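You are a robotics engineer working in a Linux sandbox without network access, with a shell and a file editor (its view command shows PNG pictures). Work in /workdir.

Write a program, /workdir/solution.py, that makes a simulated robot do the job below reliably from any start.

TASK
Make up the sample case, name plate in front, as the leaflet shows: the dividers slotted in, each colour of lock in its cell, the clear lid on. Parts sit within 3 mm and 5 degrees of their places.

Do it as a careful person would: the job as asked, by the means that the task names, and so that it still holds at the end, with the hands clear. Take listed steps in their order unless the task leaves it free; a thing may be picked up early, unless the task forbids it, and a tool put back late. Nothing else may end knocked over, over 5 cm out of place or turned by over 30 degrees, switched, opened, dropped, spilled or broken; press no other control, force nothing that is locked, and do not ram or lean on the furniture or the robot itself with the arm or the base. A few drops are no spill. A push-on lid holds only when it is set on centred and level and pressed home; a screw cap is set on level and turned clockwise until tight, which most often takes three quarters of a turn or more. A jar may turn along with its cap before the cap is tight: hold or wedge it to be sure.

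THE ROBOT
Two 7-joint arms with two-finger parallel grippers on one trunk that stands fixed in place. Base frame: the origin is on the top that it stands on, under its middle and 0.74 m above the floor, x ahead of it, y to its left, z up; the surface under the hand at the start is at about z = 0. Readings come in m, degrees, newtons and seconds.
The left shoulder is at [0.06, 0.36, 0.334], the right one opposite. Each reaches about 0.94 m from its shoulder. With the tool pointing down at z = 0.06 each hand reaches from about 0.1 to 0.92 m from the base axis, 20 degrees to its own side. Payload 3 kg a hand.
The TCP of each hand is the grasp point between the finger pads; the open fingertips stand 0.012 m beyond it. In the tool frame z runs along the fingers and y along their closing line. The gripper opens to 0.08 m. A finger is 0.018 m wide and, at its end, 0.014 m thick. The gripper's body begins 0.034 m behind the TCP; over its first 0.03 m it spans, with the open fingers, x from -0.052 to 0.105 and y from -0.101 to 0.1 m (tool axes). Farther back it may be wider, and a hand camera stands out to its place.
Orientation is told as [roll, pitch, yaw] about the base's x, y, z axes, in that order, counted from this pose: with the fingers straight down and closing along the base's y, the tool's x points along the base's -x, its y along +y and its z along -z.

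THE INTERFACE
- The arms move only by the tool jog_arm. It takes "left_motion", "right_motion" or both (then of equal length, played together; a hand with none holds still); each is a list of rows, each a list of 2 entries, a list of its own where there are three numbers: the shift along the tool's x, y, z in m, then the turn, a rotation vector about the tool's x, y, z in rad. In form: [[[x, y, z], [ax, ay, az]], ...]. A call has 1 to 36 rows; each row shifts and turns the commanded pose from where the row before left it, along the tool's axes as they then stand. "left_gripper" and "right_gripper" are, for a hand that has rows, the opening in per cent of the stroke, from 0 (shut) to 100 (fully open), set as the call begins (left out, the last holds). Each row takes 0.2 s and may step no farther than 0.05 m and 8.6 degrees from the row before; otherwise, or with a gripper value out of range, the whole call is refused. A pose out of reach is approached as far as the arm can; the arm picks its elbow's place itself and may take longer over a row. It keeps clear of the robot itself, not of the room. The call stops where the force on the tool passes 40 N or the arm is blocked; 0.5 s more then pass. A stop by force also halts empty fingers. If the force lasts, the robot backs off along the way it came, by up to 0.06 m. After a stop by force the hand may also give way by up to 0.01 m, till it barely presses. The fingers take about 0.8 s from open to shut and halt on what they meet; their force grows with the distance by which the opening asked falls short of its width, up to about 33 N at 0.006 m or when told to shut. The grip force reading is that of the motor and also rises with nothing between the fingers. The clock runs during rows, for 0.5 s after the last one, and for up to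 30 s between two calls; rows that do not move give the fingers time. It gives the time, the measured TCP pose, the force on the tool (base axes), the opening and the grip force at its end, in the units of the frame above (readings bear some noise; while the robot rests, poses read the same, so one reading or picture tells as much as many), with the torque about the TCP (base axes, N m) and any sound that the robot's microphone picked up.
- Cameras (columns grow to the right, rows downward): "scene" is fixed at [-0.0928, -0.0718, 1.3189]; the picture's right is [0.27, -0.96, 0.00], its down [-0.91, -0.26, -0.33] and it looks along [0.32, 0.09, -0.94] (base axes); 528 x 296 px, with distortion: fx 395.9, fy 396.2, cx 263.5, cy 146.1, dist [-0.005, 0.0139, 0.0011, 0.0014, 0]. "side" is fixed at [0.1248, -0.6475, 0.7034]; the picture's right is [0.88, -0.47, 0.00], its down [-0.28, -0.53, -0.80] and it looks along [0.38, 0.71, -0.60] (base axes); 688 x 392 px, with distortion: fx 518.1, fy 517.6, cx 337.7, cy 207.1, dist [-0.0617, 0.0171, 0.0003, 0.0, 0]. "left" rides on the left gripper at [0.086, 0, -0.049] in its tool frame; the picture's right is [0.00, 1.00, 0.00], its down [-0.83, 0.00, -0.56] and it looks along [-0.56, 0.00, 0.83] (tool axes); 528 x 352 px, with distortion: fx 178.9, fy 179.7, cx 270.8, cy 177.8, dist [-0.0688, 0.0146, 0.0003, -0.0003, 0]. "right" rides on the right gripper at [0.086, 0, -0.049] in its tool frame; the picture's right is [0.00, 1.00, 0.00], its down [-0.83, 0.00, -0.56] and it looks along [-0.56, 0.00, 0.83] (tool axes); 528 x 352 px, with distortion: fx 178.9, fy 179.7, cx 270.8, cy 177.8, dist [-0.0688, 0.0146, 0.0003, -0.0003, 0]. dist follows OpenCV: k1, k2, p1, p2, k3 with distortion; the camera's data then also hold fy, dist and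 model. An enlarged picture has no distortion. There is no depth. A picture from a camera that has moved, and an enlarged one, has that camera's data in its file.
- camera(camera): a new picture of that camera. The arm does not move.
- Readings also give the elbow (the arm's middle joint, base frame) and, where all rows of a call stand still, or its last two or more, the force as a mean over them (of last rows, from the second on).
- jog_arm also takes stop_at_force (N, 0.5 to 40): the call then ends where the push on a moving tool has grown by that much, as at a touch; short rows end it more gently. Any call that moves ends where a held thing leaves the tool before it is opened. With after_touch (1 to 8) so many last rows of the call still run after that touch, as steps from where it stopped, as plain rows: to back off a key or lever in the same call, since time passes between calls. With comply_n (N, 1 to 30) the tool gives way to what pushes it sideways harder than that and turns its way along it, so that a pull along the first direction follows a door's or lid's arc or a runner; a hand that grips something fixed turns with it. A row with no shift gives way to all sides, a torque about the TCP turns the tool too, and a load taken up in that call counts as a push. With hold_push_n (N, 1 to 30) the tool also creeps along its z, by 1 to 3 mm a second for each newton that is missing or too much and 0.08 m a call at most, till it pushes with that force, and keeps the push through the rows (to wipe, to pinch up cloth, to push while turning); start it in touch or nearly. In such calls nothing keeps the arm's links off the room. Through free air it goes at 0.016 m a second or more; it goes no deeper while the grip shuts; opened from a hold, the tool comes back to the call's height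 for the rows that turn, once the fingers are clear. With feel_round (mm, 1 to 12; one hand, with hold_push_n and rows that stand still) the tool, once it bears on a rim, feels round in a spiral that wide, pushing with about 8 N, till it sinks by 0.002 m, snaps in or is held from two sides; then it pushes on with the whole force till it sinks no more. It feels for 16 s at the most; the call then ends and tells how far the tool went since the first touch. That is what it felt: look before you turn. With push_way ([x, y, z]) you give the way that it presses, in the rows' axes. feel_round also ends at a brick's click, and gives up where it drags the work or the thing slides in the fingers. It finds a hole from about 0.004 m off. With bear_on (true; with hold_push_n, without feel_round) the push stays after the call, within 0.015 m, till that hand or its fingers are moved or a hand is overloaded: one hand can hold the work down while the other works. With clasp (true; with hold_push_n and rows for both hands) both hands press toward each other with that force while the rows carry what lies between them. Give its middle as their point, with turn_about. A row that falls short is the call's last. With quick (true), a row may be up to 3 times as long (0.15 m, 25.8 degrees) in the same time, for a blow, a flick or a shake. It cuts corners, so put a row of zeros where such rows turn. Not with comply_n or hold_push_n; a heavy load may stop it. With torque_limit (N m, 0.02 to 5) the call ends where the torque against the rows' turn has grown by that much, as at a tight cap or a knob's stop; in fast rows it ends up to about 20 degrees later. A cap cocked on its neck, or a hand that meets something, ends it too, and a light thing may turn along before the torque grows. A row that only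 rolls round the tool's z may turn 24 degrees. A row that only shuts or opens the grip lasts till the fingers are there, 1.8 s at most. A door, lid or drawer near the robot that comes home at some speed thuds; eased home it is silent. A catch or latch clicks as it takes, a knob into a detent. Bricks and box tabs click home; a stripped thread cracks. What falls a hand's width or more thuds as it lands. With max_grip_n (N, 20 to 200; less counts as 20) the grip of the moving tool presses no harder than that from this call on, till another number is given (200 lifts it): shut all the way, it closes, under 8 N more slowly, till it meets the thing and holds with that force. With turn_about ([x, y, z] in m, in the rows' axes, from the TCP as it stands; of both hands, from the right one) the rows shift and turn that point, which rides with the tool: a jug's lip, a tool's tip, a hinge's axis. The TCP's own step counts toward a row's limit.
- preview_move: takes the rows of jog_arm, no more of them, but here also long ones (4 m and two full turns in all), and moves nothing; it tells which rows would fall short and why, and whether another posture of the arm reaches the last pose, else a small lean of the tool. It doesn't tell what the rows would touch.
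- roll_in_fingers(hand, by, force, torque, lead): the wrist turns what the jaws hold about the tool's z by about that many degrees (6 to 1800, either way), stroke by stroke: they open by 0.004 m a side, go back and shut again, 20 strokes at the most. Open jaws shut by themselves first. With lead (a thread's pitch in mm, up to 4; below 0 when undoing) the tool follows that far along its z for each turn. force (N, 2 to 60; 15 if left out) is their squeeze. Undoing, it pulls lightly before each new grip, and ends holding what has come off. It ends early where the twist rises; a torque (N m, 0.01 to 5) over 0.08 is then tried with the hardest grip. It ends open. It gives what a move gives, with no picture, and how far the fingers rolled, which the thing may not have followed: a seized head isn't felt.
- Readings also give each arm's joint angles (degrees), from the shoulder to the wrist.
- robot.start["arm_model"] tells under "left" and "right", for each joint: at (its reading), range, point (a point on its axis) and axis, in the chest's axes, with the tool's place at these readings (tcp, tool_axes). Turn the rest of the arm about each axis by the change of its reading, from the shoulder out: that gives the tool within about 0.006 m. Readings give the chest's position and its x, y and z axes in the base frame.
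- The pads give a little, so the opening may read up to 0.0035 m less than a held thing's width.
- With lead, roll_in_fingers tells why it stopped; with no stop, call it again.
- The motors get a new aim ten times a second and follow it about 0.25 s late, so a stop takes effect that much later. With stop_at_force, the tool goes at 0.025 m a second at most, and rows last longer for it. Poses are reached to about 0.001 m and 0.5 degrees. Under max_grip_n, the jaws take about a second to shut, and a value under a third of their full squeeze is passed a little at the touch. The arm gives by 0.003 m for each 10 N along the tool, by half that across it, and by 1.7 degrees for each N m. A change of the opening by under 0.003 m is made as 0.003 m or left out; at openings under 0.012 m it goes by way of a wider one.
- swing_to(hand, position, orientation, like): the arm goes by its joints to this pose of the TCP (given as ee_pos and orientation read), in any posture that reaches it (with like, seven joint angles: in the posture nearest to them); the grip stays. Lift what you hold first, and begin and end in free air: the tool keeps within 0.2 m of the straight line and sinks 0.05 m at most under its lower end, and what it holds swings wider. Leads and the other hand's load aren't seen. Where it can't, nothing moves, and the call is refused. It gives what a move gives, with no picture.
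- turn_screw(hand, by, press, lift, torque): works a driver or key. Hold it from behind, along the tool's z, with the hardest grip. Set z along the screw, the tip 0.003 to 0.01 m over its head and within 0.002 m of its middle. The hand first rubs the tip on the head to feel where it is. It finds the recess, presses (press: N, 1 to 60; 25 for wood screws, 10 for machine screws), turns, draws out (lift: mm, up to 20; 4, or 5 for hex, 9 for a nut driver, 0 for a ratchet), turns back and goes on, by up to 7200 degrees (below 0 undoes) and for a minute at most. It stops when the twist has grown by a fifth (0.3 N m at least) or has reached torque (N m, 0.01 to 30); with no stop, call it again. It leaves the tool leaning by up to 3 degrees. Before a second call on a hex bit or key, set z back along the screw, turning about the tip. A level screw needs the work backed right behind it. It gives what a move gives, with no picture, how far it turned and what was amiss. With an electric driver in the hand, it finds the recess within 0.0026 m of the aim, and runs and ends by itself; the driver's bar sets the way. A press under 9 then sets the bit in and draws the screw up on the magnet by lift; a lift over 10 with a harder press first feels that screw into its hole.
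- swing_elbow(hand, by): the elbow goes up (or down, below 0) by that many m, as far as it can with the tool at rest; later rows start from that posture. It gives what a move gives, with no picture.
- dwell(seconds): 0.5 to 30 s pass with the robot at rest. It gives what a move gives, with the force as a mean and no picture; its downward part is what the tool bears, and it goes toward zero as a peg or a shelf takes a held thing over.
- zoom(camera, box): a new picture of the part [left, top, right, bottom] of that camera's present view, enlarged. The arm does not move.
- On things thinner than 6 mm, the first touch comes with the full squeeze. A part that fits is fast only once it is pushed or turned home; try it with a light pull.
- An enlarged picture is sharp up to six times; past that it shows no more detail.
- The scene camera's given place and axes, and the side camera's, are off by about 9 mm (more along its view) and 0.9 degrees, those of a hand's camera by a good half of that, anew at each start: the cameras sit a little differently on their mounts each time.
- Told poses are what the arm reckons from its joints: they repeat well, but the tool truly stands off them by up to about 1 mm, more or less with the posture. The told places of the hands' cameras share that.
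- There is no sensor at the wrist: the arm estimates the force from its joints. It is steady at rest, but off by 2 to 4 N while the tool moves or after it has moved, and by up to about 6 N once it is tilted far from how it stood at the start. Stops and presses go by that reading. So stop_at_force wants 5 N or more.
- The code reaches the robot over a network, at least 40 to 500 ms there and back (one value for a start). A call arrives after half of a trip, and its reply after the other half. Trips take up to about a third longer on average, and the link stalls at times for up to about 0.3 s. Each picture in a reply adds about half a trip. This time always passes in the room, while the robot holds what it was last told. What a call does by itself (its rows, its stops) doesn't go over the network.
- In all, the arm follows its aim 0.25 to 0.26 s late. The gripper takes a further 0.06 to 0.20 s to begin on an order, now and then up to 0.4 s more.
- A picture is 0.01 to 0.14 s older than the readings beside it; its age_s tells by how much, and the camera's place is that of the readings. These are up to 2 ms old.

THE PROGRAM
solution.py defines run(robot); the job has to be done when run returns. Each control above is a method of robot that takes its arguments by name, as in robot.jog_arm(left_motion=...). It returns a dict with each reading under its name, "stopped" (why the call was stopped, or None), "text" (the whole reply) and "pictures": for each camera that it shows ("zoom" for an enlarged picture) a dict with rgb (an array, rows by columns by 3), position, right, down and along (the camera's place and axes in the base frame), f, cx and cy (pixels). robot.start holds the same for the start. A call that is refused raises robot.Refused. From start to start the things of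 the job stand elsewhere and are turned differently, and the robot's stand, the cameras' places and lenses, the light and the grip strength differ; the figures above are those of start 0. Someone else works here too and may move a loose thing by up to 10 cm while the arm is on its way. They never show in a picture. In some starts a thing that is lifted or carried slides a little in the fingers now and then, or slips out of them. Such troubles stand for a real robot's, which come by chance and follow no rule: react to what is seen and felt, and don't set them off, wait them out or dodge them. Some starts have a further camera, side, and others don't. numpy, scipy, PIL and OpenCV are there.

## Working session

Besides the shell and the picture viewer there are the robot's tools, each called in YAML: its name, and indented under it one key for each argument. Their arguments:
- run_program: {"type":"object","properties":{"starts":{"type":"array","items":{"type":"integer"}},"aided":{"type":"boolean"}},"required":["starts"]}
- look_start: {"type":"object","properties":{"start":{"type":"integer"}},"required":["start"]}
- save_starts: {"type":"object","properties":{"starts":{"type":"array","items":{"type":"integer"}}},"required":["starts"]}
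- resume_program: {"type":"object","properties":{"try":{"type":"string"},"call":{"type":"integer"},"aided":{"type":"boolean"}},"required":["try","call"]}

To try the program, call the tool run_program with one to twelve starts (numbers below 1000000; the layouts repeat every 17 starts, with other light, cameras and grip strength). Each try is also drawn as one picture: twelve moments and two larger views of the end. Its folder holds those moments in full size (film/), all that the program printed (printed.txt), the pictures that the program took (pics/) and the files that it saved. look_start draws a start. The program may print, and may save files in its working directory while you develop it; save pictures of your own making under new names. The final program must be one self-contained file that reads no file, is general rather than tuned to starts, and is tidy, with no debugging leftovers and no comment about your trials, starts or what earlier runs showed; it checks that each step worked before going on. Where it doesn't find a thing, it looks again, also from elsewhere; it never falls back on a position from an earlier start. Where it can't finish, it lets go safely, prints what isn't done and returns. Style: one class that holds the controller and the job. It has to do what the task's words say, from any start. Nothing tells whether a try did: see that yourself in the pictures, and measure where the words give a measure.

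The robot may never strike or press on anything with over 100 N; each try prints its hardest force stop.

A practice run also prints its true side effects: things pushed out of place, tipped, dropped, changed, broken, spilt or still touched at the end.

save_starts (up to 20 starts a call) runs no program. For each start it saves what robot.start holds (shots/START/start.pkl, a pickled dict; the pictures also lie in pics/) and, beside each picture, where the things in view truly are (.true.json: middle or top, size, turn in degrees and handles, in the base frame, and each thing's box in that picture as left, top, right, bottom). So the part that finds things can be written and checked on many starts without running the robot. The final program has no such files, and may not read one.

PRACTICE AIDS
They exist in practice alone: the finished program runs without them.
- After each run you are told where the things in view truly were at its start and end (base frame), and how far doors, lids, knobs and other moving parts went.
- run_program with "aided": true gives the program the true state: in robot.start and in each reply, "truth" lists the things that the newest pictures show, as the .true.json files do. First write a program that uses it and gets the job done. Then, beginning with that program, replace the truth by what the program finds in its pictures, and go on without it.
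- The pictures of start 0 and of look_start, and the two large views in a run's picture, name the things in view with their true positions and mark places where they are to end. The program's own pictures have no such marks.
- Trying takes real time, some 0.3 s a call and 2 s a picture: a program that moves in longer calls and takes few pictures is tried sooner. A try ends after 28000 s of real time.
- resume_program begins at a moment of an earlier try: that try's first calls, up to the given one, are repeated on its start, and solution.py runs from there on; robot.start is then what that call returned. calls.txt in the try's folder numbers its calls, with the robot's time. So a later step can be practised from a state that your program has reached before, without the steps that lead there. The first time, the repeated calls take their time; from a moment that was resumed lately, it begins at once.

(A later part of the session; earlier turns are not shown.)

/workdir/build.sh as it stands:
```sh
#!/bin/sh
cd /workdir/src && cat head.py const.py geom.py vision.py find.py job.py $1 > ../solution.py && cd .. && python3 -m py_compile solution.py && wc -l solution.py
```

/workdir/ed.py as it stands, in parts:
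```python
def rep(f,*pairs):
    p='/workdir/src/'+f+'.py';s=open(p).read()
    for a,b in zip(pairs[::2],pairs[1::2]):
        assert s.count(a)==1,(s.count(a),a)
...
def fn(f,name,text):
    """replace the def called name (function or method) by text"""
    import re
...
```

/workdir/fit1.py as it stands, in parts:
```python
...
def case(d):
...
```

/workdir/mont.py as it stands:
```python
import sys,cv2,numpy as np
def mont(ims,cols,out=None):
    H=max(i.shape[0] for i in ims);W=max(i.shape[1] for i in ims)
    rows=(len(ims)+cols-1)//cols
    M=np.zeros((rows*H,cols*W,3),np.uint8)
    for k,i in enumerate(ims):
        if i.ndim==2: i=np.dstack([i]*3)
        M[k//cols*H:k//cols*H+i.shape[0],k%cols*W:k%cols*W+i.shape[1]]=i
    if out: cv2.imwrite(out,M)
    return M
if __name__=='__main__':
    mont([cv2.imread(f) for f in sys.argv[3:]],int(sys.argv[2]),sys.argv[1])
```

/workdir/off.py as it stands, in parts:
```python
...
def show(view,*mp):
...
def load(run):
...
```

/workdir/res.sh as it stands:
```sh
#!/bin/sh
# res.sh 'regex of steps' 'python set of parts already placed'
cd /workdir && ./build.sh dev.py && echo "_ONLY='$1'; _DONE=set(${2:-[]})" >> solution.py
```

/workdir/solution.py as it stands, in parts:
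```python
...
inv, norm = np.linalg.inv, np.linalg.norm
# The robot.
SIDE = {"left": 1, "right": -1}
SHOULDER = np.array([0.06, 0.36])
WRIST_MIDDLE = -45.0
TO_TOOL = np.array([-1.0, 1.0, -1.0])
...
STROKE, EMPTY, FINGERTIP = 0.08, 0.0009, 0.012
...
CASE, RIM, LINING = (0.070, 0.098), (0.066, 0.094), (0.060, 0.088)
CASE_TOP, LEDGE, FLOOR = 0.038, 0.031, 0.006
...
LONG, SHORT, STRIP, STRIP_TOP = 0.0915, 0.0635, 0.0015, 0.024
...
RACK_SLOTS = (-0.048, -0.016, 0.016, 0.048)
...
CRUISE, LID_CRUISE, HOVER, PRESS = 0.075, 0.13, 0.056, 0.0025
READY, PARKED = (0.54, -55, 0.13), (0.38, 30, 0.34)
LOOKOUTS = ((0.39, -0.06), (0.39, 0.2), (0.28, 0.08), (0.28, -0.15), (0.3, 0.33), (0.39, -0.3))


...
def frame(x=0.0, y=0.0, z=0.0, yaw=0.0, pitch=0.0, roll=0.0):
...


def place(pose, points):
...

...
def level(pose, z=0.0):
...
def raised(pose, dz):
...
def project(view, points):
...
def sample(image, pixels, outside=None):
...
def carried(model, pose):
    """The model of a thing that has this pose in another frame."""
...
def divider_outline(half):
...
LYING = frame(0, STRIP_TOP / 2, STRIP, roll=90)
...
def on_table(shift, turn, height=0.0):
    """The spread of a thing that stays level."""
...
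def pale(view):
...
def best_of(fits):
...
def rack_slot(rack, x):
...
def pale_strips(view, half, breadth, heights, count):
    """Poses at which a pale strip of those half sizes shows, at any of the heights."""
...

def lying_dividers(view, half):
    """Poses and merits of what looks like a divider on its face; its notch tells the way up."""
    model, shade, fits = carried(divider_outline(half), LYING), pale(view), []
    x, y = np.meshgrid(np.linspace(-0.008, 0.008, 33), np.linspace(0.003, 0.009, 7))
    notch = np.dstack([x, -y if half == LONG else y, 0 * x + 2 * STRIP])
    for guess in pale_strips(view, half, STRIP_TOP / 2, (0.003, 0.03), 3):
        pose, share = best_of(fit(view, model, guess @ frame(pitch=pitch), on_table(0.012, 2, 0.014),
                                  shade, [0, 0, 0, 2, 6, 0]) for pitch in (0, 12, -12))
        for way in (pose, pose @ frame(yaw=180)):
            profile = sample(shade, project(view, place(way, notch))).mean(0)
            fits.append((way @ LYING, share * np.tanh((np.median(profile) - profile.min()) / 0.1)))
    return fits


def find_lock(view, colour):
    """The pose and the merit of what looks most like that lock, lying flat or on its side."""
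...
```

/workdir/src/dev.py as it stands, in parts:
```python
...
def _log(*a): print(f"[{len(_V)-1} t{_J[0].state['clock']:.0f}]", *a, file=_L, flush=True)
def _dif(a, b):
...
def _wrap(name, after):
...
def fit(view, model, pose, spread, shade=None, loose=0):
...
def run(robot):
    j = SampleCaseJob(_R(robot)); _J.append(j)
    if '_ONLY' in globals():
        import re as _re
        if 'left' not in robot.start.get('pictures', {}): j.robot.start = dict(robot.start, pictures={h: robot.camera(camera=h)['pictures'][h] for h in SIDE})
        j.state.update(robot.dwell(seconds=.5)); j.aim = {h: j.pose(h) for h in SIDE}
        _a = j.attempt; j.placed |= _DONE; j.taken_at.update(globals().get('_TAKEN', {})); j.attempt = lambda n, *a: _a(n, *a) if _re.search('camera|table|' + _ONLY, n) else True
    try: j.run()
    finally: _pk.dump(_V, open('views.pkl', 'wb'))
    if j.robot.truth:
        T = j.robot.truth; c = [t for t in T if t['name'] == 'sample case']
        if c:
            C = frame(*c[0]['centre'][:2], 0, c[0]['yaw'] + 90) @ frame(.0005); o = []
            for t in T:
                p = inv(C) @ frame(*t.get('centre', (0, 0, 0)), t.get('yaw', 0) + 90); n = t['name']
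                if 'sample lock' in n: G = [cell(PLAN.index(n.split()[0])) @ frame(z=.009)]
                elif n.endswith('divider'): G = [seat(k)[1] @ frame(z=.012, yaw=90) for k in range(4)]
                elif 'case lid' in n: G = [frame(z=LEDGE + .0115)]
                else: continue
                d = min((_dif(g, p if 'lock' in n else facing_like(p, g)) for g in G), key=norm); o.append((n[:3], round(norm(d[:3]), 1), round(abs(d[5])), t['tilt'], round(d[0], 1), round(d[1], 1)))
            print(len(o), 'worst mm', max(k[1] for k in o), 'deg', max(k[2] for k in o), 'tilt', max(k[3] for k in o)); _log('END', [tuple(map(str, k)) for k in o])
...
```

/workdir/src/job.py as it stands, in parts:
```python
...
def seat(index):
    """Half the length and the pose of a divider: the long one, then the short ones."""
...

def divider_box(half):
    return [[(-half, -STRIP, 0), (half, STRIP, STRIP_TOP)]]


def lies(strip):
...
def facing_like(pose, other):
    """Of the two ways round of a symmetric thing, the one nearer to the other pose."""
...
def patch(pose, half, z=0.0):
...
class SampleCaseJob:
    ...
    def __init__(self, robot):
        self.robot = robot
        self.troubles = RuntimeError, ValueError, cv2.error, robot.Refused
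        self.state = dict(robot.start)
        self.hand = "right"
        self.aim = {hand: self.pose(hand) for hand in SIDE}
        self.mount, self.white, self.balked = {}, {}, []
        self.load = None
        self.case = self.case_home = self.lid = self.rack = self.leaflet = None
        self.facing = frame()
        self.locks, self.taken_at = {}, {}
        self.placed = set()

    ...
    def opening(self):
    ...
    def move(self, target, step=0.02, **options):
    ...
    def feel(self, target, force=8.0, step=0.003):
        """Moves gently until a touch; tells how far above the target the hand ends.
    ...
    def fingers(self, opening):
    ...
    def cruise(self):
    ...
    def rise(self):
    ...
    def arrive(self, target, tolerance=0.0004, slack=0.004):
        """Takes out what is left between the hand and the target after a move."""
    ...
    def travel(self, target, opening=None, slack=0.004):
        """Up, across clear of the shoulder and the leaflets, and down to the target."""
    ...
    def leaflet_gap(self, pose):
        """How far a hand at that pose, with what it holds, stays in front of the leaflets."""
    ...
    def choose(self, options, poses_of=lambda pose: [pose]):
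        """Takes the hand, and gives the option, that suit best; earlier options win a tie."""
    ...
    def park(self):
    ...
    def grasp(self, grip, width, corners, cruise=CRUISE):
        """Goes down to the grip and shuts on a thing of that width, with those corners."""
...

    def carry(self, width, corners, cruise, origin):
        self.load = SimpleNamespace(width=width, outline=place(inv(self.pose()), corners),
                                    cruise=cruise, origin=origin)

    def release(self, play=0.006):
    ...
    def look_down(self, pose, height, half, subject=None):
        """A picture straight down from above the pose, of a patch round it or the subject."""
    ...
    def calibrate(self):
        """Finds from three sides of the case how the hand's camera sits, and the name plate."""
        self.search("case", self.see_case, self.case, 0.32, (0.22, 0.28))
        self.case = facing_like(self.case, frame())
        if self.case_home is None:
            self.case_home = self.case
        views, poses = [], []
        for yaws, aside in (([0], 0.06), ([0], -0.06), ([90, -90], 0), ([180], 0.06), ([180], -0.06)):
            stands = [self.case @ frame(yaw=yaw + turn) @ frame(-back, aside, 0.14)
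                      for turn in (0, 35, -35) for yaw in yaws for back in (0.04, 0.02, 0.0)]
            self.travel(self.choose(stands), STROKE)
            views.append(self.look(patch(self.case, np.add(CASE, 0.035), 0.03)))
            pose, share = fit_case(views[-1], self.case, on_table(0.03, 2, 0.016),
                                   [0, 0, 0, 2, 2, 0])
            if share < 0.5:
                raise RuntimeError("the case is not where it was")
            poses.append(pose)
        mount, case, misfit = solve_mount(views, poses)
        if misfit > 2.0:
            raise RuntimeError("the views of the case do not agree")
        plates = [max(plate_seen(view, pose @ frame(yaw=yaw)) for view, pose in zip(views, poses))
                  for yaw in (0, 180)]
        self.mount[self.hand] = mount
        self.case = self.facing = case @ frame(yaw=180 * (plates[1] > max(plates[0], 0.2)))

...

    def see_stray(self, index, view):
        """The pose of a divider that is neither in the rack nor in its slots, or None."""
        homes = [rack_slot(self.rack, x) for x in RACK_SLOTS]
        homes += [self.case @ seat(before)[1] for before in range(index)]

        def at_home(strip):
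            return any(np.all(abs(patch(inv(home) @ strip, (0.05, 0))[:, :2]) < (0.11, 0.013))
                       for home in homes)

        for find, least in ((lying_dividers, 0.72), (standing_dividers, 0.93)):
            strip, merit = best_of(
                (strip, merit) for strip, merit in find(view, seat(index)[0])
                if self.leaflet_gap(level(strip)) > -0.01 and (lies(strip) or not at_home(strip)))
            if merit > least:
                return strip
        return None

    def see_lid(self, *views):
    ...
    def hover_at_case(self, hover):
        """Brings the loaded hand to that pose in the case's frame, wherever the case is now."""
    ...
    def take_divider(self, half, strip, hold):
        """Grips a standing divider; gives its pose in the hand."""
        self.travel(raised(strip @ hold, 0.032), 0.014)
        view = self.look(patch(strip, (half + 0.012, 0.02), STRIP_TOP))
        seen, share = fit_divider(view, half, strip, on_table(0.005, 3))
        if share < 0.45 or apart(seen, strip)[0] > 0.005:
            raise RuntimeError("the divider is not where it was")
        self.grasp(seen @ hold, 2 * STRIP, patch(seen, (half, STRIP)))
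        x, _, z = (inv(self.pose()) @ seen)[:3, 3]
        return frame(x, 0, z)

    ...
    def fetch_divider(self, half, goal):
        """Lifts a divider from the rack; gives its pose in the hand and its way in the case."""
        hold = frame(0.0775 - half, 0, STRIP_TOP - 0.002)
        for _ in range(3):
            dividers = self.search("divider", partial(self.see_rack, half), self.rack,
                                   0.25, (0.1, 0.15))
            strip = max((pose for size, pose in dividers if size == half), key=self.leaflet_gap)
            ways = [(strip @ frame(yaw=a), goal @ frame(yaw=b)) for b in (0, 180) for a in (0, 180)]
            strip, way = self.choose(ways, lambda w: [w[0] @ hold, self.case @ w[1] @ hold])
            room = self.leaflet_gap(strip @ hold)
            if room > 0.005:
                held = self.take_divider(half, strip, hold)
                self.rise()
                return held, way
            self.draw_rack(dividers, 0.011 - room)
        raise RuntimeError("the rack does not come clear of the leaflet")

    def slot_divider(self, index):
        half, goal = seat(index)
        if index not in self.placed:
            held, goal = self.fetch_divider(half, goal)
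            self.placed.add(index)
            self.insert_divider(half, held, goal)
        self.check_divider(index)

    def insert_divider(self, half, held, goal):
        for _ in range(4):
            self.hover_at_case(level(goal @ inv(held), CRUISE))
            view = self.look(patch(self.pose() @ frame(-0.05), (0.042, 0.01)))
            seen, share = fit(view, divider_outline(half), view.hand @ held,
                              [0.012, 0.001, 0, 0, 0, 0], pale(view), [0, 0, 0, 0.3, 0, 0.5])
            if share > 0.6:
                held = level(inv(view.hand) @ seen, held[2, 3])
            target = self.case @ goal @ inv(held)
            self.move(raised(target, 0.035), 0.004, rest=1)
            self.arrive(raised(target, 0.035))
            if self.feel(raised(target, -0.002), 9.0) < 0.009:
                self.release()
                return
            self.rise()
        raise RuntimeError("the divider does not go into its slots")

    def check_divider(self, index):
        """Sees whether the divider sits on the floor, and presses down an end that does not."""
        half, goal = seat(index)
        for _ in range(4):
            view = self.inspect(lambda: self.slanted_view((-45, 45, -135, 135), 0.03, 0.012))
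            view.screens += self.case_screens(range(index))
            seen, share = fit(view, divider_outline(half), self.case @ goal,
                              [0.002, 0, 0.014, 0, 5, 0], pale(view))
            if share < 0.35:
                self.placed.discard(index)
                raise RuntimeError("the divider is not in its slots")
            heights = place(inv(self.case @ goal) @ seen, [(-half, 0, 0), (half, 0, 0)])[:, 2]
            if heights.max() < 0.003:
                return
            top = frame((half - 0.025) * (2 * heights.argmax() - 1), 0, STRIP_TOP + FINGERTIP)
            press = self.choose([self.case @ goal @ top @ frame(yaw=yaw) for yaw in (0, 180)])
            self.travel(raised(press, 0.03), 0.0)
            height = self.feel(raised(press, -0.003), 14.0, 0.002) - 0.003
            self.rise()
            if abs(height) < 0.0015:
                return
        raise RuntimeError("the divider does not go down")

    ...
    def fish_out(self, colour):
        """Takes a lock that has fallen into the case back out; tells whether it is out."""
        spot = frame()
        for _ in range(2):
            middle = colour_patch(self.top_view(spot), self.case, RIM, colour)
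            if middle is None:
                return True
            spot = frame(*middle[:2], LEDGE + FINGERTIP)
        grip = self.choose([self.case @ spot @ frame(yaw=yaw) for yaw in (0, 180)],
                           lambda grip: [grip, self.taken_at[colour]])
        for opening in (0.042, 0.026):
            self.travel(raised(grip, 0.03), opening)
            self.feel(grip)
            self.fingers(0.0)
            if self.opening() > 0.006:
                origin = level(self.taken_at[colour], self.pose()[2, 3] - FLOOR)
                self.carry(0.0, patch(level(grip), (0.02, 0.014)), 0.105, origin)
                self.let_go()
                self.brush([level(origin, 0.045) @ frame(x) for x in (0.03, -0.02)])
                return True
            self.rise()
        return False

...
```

```bash
cd /workdir; cat t44.py; cat off.py; ls runs | tail -20; ls runs/040_start96
```

```text
from off import *
import solution as S,sys
class J(S.SampleCaseJob):
    def __init__(s): pass
I=[]
for run in sorted(glob.glob('runs/031_*')):
    V=load(run);[setattr(v,'area',(v.eye[:2,3],.3 if 'survey' in v.tag else .15)) for v in V];j=J();sv=[v for v in V if 'survey' in v.tag];j.leaflet=find_leaflet(*sv);j.case=sv[0].case;j.see_rack(LONG,*sv)
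    tv=[v for v in V if 'top_view' in v.tag][-15]
    for v,idx in ((sv[1],0),(sv[0],1),(sv[1],1),(tv,4)):
        v=SimpleNamespace(**vars(v));v.screens=list(v.screens);j.case=v.case;t0=time.time()
        p=j.see_stray(idx,v)
        if p is not None:
            print(run,idx,dif(frame(),p),round(time.time()-t0,1));I.append(show(v,(divider_outline(seat(idx)[0]),p)))
if I: mont(I[:9],3,'v/a.png')
import pickle,glob,time,os
from mont import mont
for f in ('head','const','geom','vision','find'):
    if os.path.exists(f'src/{f}.py'): exec(compile(open(f'src/{f}.py').read(),f,'exec'))
exec(open('src/job.py').read().split('class Sample')[0])
np.set_printoptions(precision=2,suppress=True,linewidth=200)
def tpose(t,z=0):
    if 'divider' in t['name'] and 'holder' not in t['name']: return frame(*t['centre'][:2],t['centre'][2]-.012,t['yaw'])
    return frame(*t['centre'][:2],z,t['yaw']+90)
def load11(s):
    run=f'runs/011_start{s}';L=pickle.load(open(run+'/log.pkl','rb'));F=sorted(glob.glob(run+'/pics/*zoom.png'));V=[];T={};W={}
    for l,f in zip(L,F):
        p=l['pic'];h=l['hand'];rgb=cv2.imread(f)[:,:,::-1].astype(np.float32)
        W.setdefault(h,table_colour(rgb))
        H=np.eye(4);H[:3,:3]=Rotation.from_matrix(np.array([p['right'],p['down'],p['along']]).T@CAMERA[:3,:3].T).as_matrix();H[:3,3]=l['state'][h+'_ee_pos']
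        V.append(SimpleNamespace(rgb=rgb/W[h],raw=rgb,hand=H,eye=H@CAMERA,f=p['f'],centre=np.array([p['cx'],p['cy']]),screens=[(H,hand_boxes(l['state'][h+'_opening']))],tag=l['tag'],side=h))
        for t in l['truth']: T.setdefault(t['name'],t)
    if os.path.exists(run+'/mount.pkl'):
        M=pickle.load(open(run+'/mount.pkl','rb'))
        for v in V: v.eye=v.hand@M[v.side]
    return V,T
S11=(17,19,21,24,27,30,31,33)
def show(view,*mp):
    im=np.clip(view.rgb[:,:,::-1]*150,0,255).astype(np.uint8).copy()
    for m,p in mp:
        for q in drawn(view,m,p)[1]: cv2.circle(im,tuple(np.round(q).astype(int)),0,(0,255,0))
    return im
def dif(a,b):
    d=inv(a)@b; return np.r_[d[:3,3]*1000,Rotation.from_matrix(d[:3,:3]).as_rotvec(degrees=True)]
def load(run):
    if not run.startswith('runs/'): run=glob.glob('runs/'+run)[0]
    L=pickle.load(open(run+'/views.pkl','rb'));F=sorted(glob.glob(run+'/pics/*zoom.png'),key=lambda f:int(os.path.basename(f).split('_')[0]));V=[]
    for l,f in zip(L,F[-len(L):]):
        v=SimpleNamespace(**l);v.rgb=np.float32(cv2.imread(f)[:,:,::-1]*l['gain']);v.file=f;V.append(v)
    return V
def shown(v):
    M={'sample case':case_model,'case lid':lid_model,'sample lock':lock_model}
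    im=show(v);[cv2.circle(im,tuple(np.round(q).astype(int)),0,(0,255,0)) for f in v.fits for q in f[4]];cv2.putText(im,os.path.basename(v.file)[:4]+v.tag[:40],(2,12),0,.4,(0,0,255));return im
if __name__=='__main__':
    import sys
    ims=[]
    for a in sys.argv[1:]:
        if 'start' in a: V=load(a)
        else: ims.append(shown(V[int(a)]))
    mont(ims,min(3,len(ims)),'v/a.png')
035_start90
035_start91
035_start92
035_start93
035_start94
035_start95
035_start96
035_start97
035_start98
035_start99
036_start90
036_start96
036_start99
037_start99
038_start99
039_start99
040_start82
040_start83
040_start90
040_start96
calls.txt
dev.txt
film
film.png
pics
printed.txt
solution.py
views.pkl
```

View /workdir/start0/pics/000_side.png

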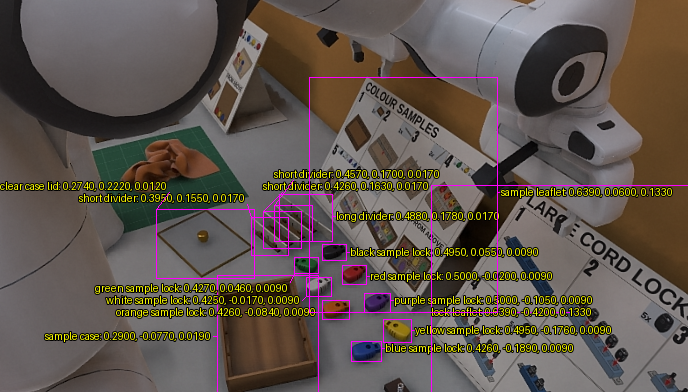

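View /workdir/start0/pics/000_scene.png

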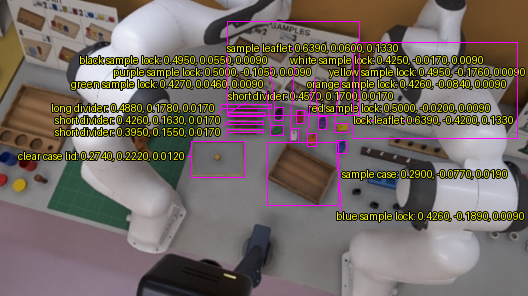

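```bash
cd /workdir; python3 - <<'E'
import json,glob
for s in range(17):
    T={}
    for f in glob.glob(f'shots/{s}/pics/*.true.json')+glob.glob(f'shots/{s}/*.true.json'):
        d=json.load(open(f))
        d=d if isinstance(d,list) else d.get('things',d)
        for t in d: T[t['name']]=t
    if not T: print(s,'none');continue
    g=lambda n:[(round(T[k]['centre'][0],3),round(T[k]['centre'][1],3),T[k]['yaw']) for k in T if n in k and 'centre' in T[k]]
    print(s,'case',g('sample case'),'lid',g('case lid'),'rack',g('holder')[:1],'lockx',min([x[0] for x in g('sample lock')],default=None))
E
```

```text
0 case [(0.29, -0.077, -104.0)] lid [(0.274, 0.222, -75.0)] rack [] lockx 0.425
1 case [(0.264, -0.045, -76.0)] lid [(0.233, 0.192, -104.0)] rack [] lockx 0.353
2 case [(0.273, -0.037, -85.0)] lid [(0.223, 0.205, -94.0)] rack [] lockx 0.344
3 case [(0.27, -0.037, -84.0)] lid [(0.287, 0.189, -86.0)] rack [] lockx 0.385
4 case [(0.222, -0.012, 103.0)] lid [(0.24, 0.259, -93.0)] rack [] lockx 0.274
5 case [(0.265, -0.131, -77.0)] lid [(0.258, 0.135, -118.0)] rack [] lockx 0.408
6 case [(0.267, -0.062, -114.0)] lid [(0.224, 0.2, -123.0)] rack [] lockx 0.386
7 case [(0.284, -0.032, -81.0)] lid [(0.253, 0.209, -53.0)] rack [] lockx 0.413
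8 case [(0.28, 0.01, -111.0)] lid [(0.302, 0.314, -91.0)] rack [] lockx 0.423
9 case [(0.226, 0.009, -85.0)] lid [(0.22, 0.251, -108.0)] rack [(0.412, 0.288, -95.0)] lockx 0.308
10 case [(0.236, -0.065, -103.0)] lid [(0.122, 0.178, -114.0)] rack [] lockx 0.301
11 case [(0.283, -0.036, -89.0)] lid [(0.225, 0.221, -95.0)] rack [] lockx 0.401
12 case [(0.268, -0.05, -79.0)] lid [(0.284, 0.227, -81.0)] rack [] lockx 0.367
13 case [(0.271, 0.014, -105.0)] lid [(0.239, 0.315, -52.0)] rack [(0.444, 0.287, -89.0)] lockx 0.415
14 case [(0.251, 0.063, -95.0)] lid [(0.274, 0.334, 103.0)] rack [(0.445, 0.334, -103.0)] lockx 0.316
15 case [(0.295, 0.008, -88.0)] lid [(0.268, 0.303, -112.0)] rack [(0.449, 0.319, -87.0)] lockx 0.403
16 case [(0.277, -0.08, -84.0)] lid [(0.243, 0.193, -74.0)] rack [] lockx 0.382
```

```bash
cd /workdir; for s in 82 83 90 96; do cat runs/040_start$s/printed.txt; echo; done; python3 - <<'E'
from off import *
I=[]
for s in (82,83,90,96):
    V=load(f'040_start{s}'); I.append(show(V[-5]))
mont(I,2,'v/a.png')
E
grep -l "divider.*slipped out" runs/*/printed.txt; grep -c "slipped" runs/*/printed.txt | grep -v ":0" | wc -l; grep -h "slipped" runs/*/printed.txt | sed 's/the [a-z]* lock/lock/; s/divider [0-9]/divider/' | sort | uniq -c
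```

```text
long divider [0.241, 0.071, 0.024] 91.0 91 [0.006, 0.041]
short divider [0.308, 0.205, 0.002] -160.0 90 [0.0, 0.003]
short divider [0.336, 0.204, 0.005] -145.0 90 [0.003, 0.006]
short divider [0.394, 0.262, 0.018] -121.0 1 [0.005, 0.031]

long divider [0.331, 0.058, 0.028] -93.0 90 [0.006, 0.051]
short divider [0.312, 0.105, 0.041] -63.0 102 [0.029, 0.054]
short divider [0.348, 0.161, 0.002] -30.0 90 [0.0, 0.003]
short divider [0.408, 0.234, 0.015] -49.0 3 [0.0, 0.029]

cal: the case is not where it was
cal: the case is not where it was
cal: the case is not where it was
cal: the case is not where it was
long divider [0.282, -0.103, 0.025] -73.0 89 [0.006, 0.044]
short divider [0.307, 0.021, 0.003] -29.0 90 [0.0, 0.007]
short divider [0.346, 0.043, 0.003] -25.0 90 [0.0, 0.006]
short divider [0.408, 0.115, 0.016] -62.0 3 [0.0, 0.031]

long divider [0.284, -0.037, 0.018] -89.0 0 [0.006, 0.03]
short divider [0.304, 0.134, 0.004] -160.0 90 [0.0, 0.008]
short divider [0.353, 0.188, 0.004] -121.0 91 [0.0, 0.008]
short divider [0.386, 0.194, 0.007] -128.0 78 [0.002, 0.011]

runs/031_start80/printed.txt
runs/035_start90/printed.txt
7
      3 lay in lock: it slipped out of the fingers
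      3 put the lid on: it slipped out of the fingers
      2 slot in divider: it slipped out of the fingers
```

View /workdir/v/a.png

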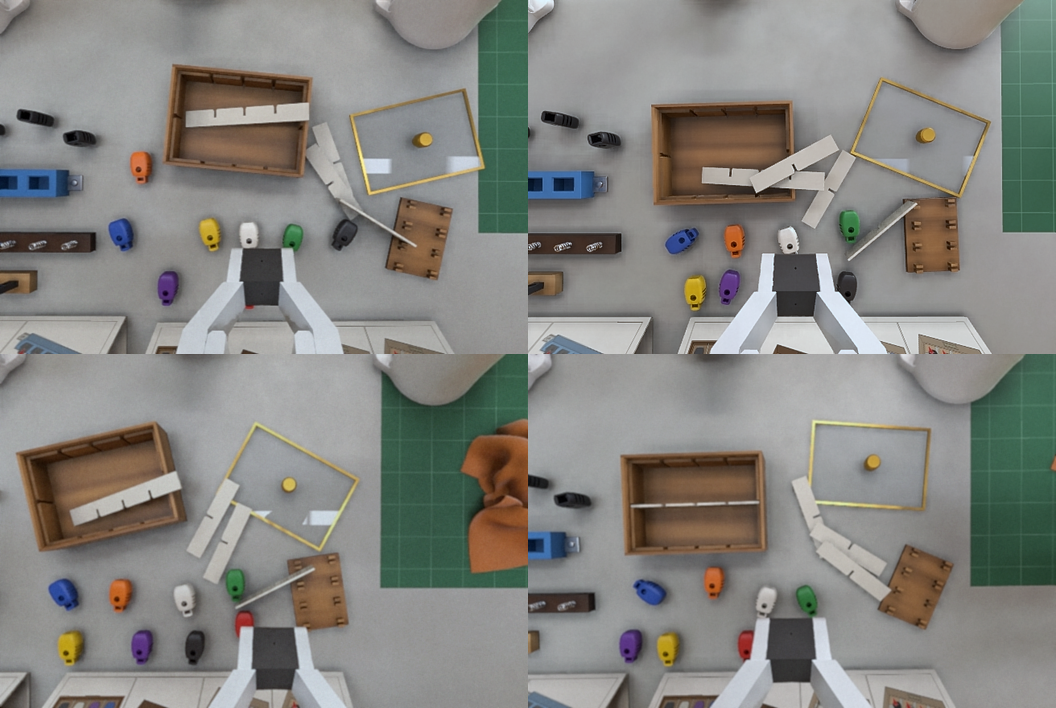

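```bash
cd /workdir; cp src/job.py src/job_before_handover.py.bak; python3 - <<'E'
from ed import *
rep('const', '''READY, PARKED = (0.54, -55, 0.13), (0.38, 30, 0.34)
''', '''READY, PARKED = (0.54, -55, 0.13), (0.38, 30, 0.34)
MEETING, HANDS_APART = (0.43, 0.0, 0.28), 0.104
''')
rep('job',
'''        self.locks, self.taken_at = {}, {}
''','''        self.locks, self.taken_at, self.tries = {}, {}, [0] * 4
''',
'''    def carry(self, width''','''    def pinch(self, grip, opening):
        """Shuts the fingers wherever they touch down on the way to the grip; gives the opening."""
        self.travel(raised(grip, 0.035), opening)
        self.feel(grip)
        self.fingers(0.0)
        return self.opening()

    def carry(self, width''',
'''            self.travel(raised(grip, 0.03), opening)
            self.feel(grip)
            self.fingers(0.0)
            if self.opening() > 0.006:
''','''            if self.pinch(grip, opening) > 0.006:
''',
'''    def insert_divider(self, half, held, goal):
''','''    def insert_divider(self, half, held, goal):
        goal = self.choose([goal, goal @ frame(yaw=180)], lambda way: [self.case @ way @ inv(held)])
''',
'''gives its pose in the hand and its way in the case."""''','''gives its pose in the hand."""''',
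'''            strip, way = self.choose(ways, lambda w''','''            strip, _ = self.choose(ways, lambda w''',
'''                held = self.take_divider(half, strip, hold)
                self.rise()
                return held, way
''','''                return self.take_divider(half, strip, hold)
''',
'''        hold = frame(0.0775 - half, 0, STRIP_TOP - 0.002)
''','''        hold = divider_hold(0.0775 - half)
''',
'''def divider_box(half):''','''def divider_hold(along):
    return frame(along, 0, STRIP_TOP - 0.002)


def divider_box(half):''',
'''            if share < 0.35:
                self.placed.discard(index)
                raise RuntimeError("the divider is not in its slots")
''','''            if share < 0.35:
                break
''',
'''        raise RuntimeError("the divider does not go down")''','''        self.placed.discard(index)
        raise RuntimeError("the divider is not down in its slots")''',
'''Finds from three sides of the case''','''Finds from all round the case''',
'''        for yaws, aside in (([0], 0.06), ([0], -0.06), ([90, -90], 0), ([180], 0.06), ([180], -0.06)):
            stands = [self.case @ frame(yaw=yaw + turn) @ frame(-back, aside, 0.14)
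''','''        for yaws, side in (([0], 1), ([0], -1), ([90, -90], 0), ([180], 1), ([180], -1)):
            stands = [self.case @ frame(yaw=yaw + turn) @ frame(-back, 0.06 * side, 0.14)
''')
fn('job','see_stray','''
    def see_stray(self, index, view):
        """The pose of a divider that is neither in the rack nor in its slots, or None."""
        homes = [rack_slot(self.rack, x) for x in RACK_SLOTS]
        homes += [self.case @ seat(before)[1] for before in range(index)]

        def astray(strip):
            offsets = [abs(patch(inv(home) @ strip, (0.05, 0))) for home in homes]
            at_home = np.all(np.less(offsets, (0.11, 0.013, 0.02)), (1, 2)).any()
            return (inv(self.leaflet) @ strip)[0, 3] < -0.03 and (lies(strip) or not at_home)

        for find, least in ((lying_dividers, 0.72), (standing_dividers, 0.93)):
            strip, merit = best_of(one for one in find(view, seat(index)[0]) if astray(one[0]))
            if merit > least:
                return strip
        return None
''')
fn('job','slot_divider','''
    def find_stray(self, index, spots):
        """Looks round the spots for a divider that has fallen, and then closely at it."""
        for spot in spots:
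            strip = self.see_stray(index, self.look_down(spot, 0.3, (0.18, 0.24)))
            if strip is not None:
                spot = facing_like(level(strip) @ frame(yaw=90), frame())
                strip = self.see_stray(index, self.look_down(spot, 0.25, (0.09, 0.14)))
            if strip is not None:
                return strip
        return None

    def shelve(self, half, strip, along):
        """Picks up a fallen divider and sets it across a corner of the case, its ends free."""
        width, base = (STRIP_TOP, strip @ inv(LYING)) if lies(strip) else (2 * STRIP, strip)
        shelves = [frame(RIM[0] - 0.02, side * (RIM[1] - 0.02), CASE_TOP, yaw - 45 * side)
                   for side in (1, -1) for yaw in (0, 180)]
        holds = [frame(along, 0, FINGERTIP + (-0.008 if lies(strip) else 0.006), yaw)
                 for yaw in (0, 180)]
        base = level(base, place(base, (along, 0, 0))[2])
        holds = [hold for hold in holds if self.leaflet_gap(base @ hold) > 0]
        if not holds:
            raise RuntimeError("the divider has fallen too near the leaflet")
        shelf, hold = self.choose(list(itertools.product(shelves, holds)),
                                  lambda way: [base @ way[1], self.case @ way[0] @ way[1]])
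        if not max(EMPTY, width - 0.005) < self.pinch(base @ hold, width + 0.011) < width + 0.001:
            raise RuntimeError("the fingers did not get hold of the fallen divider")
        self.carry(width, patch(base, (half, width / 2)), 0.1, self.pose())
        self.rise()
        self.hover_at_case(level(shelf @ hold, self.cruise()))
        self.feel(level(self.case @ shelf @ hold, CASE_TOP))
        self.release()
        return self.case @ shelf

    def hand_over(self, half, strip):
        """Turns a shelved divider upright by passing it to the other hand; gives its pose there."""
        face, end = level(strip @ inv(LYING), CASE_TOP), frame(0.003 - half, 0, 0.007)
        turns = [turn for turn in (frame(), frame(yaw=180))
                 if self.leaflet_gap(face @ turn @ end) > 0.005]
        turn = self.choose(turns, lambda turn: [face @ turn @ end])
        self.travel(raised(face @ turn @ end, 0.03), 0.036)
        self.grasp(face @ turn @ end, STRIP_TOP, patch(face, (half, STRIP_TOP / 2)))
        offer = frame(*MEETING, 90 - 90 * SIDE[self.hand], roll=-45) @ turn
        self.rise()
        self.travel(offer @ frame(-HANDS_APART / 2))
        strip = facing_like(self.pose() @ inv(turn @ end) @ LYING, offer @ frame(yaw=180))
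        hold = divider_hold(-end[0, 3] - HANDS_APART)
        keeper, load = self.hand, self.load
        self.hand, self.load = OTHER[keeper], None
        try:
            self.travel(strip @ hold @ frame(z=0.04), 0.04)
            self.move(strip @ hold, 0.004, rest=2)
            self.arrive(strip @ hold, 0.001)
            self.fingers(0.0)
            if self.opening() < EMPTY:
                raise RuntimeError("the other hand did not get hold of the divider")
            self.carry(2 * STRIP, patch(strip, (half, STRIP)), CRUISE, face @ hold)
            keeper, load = self.hand, self.load
        finally:
            self.hand, self.load = OTHER[keeper], None
            with suppress(*self.troubles):
                self.fingers(0.05)
                self.move(self.aim[self.hand] @ frame(-0.02, 0, 0.14))
                self.park()
            self.hand, self.load = keeper, load
        return inv(hold)

    def retrieve_divider(self, index):
        """Takes up a divider that has fallen, if one has; gives its pose in the hand."""
        half, _ = seat(index)
        way = np.linspace(self.case[:2, 3], self.rack[:2, 3], 3)
        strip = self.find_stray(index, [frame(*spot) for spot in way])
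        if strip is None:
            return None
        along = half * (0.85, -0.85, 0, 0.5, -0.5)[self.tries[index] % 5]
        strip = self.find_stray(index, [self.shelve(half, strip, along)])
        if strip is None or strip[2, 3] < CASE_TOP - 0.01:
            raise RuntimeError("the divider did not stay on the rim")
        if lies(strip):
            return self.hand_over(half, strip)
        strip, hold = level(strip, CASE_TOP), divider_hold(0.0775 - half)
        strip = self.choose([strip, strip @ frame(yaw=180)], lambda strip: [strip @ hold])
        return self.take_divider(half, strip, hold)

    def slot_divider(self, index):
        half, goal = seat(index)
        if index not in self.placed:
            self.tries[index] += 1
            again = self.tries[index] > 1 and self.rack is not None
            held = self.retrieve_divider(index) if again else None
            held = self.fetch_divider(half, goal) if held is None else held
            self.rise()
            self.placed.add(index)
            self.insert_divider(half, held, goal)
        self.check_divider(index)
''')
rep('const','''SIDE = {"left": 1, "right": -1}
''','''SIDE = {"left": 1, "right": -1}
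OTHER = {"left": "right", "right": "left"}
''')
fn('find','lying_dividers','''
def lying_dividers(view, half):
    """Poses and merits of what looks like a divider on its face; its notch tells the way up."""
    model, shade, fits = carried(divider_outline(half), LYING), pale(view), []
    spread, loose = on_table(0.012, 2, 0.014), [0, 0, 0, 2, 6, 0]
    x, y = np.meshgrid(np.linspace(-0.008, 0.008, 33), np.linspace(0.003, 0.009, 7))
    notch = np.dstack([x, -y if half == LONG else y, 0 * x + 2 * STRIP])
    for guess in pale_strips(view, half, STRIP_TOP / 2, (0.003, 0.03), 3):
        pose, share = best_of(fit(view, model, guess @ frame(pitch=pitch), spread, shade, loose)
                              for pitch in (0, 12, -12))
        for way in (pose, pose @ frame(yaw=180)):
            profile = sample(shade, project(view, place(way, notch))).mean(0)
            fits.append((way @ LYING, share * np.tanh((np.median(profile) - profile.min()) / 0.1)))
    return fits
''')
rep('dev',"j.taken_at.update(globals().get('_TAKEN', {}));","j.taken_at.update(globals().get('_TAKEN', {})); vars(j).update(globals().get('_SET', {}));")
s=open('src/dev.py').read()
s+='''_wrap('see_stray', lambda s, r, *a: _log('stray', r is not None and (_dif(frame(), level(r, r[2, 3]))[[0, 1, 2, 5]], lies(r), round(np.degrees(np.arcsin(r[2, 0])))), [(t['centre'], t['yaw'], t['tilt']) for t in s.robot.truth or [] if t['name'].endswith('divider') and r is not None and norm(r[:2, 3] - t['centre'][:2]) < .02]))
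_wrap('pinch', lambda s, r, *a: _log('pinch', s.hand, r))
_wrap('hand_over', lambda s, r, *a: _log('handed to', s.hand, s.opening(), s.state[s.hand + '_joint angles']))
'''
open('src/dev.py','w').write(s)
E
./res.sh divider; echo "_SET=dict(tries=[1]*4, rack=frame(.42,.2))" >> solution.py; tail -3 runs/040_start90/calls.txt; grep find_rack runs/040_start*/dev.txt | awk 'NR%6==0'
```

```text
1750 solution.py
170 396.6 s zoom
171 400.6 s jog_arm
172 401.3 s swing_to
runs/040_start82/dev.txt:[20 t228] find_rack [424.7 336.  -12. ] 2.00
runs/040_start83/dev.txt:[18 t202] find_rack [421.1 318.    0. ] 3.00
runs/040_start90/dev.txt:[40 t271] find_rack [420.2 182.    9. ] 3.97
runs/040_start96/dev.txt:[14 t125] find_rack [414. 292. -24.] 3.98
```

```bash
cd /workdir; ./res.sh divider; echo "_SET=dict(tries=[1]*4, rack=frame(.42,.182,0,9))" >> solution.py
```

```text
1750 solution.py
```

resume_program:
  try: "040_start90"
  call: 172
  aided: true

```text
start 90: the program ran to its end; ended at 1466 s after 381 calls; force stops 1, the hardest at 40 N; side effects: none; picture: runs/041_start90/film.png
truly, at the start (base frame, m): sample case middle [0.265, -0.131, 0.019], turned -77.0 degrees; long divider middle [0.493, 0.192, 0.017], turned -82.0 degrees; short divider middle [0.398, 0.179, 0.017], turned -82.0 degrees; short divider middle [0.43, 0.183, 0.017], turned -82.0 degrees; short divider middle [0.462, 0.187, 0.017], turned -82.0 degrees; red sample lock middle [0.472, 0.07, 0.009], turned -90.0 degrees; orange sample lock middle [0.424, -0.116, 0.009], turned -94.0 degrees; yellow sample lock middle [0.503, -0.191, 0.009], turned -87.0 degrees; green sample lock middle [0.408, 0.056, 0.009], turned -87.0 degrees; blue sample lock middle [0.423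, -0.199, 0.009], turned -59.0 degrees; purple sample lock middle [0.502, -0.084, 0.009], turned -91.0 degrees; white sample lock middle [0.431, -0.019, 0.009], turned -77.0 degrees; black sample lock middle [0.503, -0.005, 0.009], turned -96.0 degrees; clear case lid middle [0.258, 0.135, 0.012], turned -118.0 degrees; large spring middle [0.43, -0.333, 0.021], turned -90.0 degrees; large spring middle [0.43, -0.379, 0.021], turned -90.0 degrees
truly, at the end (base frame, m): sample case middle [0.276, -0.136, 0.019], turned -69.0 degrees; long divider middle [0.276, -0.136, 0.018], turned 111.0 degrees; short divider middle [0.293, -0.051, 0.039], turned 156.0 degrees; short divider middle [0.294, -0.051, 0.042], turned 156.0 degrees; short divider middle [0.408, 0.115, 0.016], turned -62.0 degrees; red sample lock middle [0.472, 0.07, 0.009], turned -90.0 degrees; orange sample lock middle [0.424, -0.116, 0.009], turned -94.0 degrees; yellow sample lock middle [0.503, -0.191, 0.009], turned -87.0 degrees; green sample lock middle [0.41, 0.057, 0.009], turned -88.0 degrees; blue sample lock middle [0.423, -0.199, 0.009], turned -59.0 degrees; purple sample lock middle [0.502, -0.084, 0.009], turned -91.0 degrees; white sample lock middle [0.431, -0.019, 0.009], turned -77.0 degrees; black sample lock middle [0.503, -0.005, 0.009], turned -96.0 degrees; clear case lid middle [0.259, 0.135, 0.012], turned -118.0 degrees; large spring middle [0.43, -0.517, 0.021], turned -90.0 degrees; large spring middle [0.43, -0.471, 0.021], turned -90.0 degrees
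slot in divider 2: the fingers did not get hold of the fallen divider
slot in divider 2: the fingers did not get hold of the fallen divider
slot in divider 2: the fingers did not get hold of the fallen divider
slot in divider 2: the fingers met something on the way down
slot in divider 2: the fingers met something on the way down
slot in divider 2: the fingers met something on the way down
slot in divider 2: the fingers met something on the way down
slot in divider 2: the fingers met something on the way down
slot in divider 2: the case cannot be measured
slot in divider 2: the fingers met something on the way down
Not done: slot in divider 2, slot in divider 3, slot in divider 4, lay in the red lock, lay in the orange lock, lay in the yellow lock, lay in the green lock, lay in the blue lock, lay in the purple lock, lay in the white lock, lay in the black lock, put the lid on.
13 worst mm 308.7 deg 83 tilt 90
```

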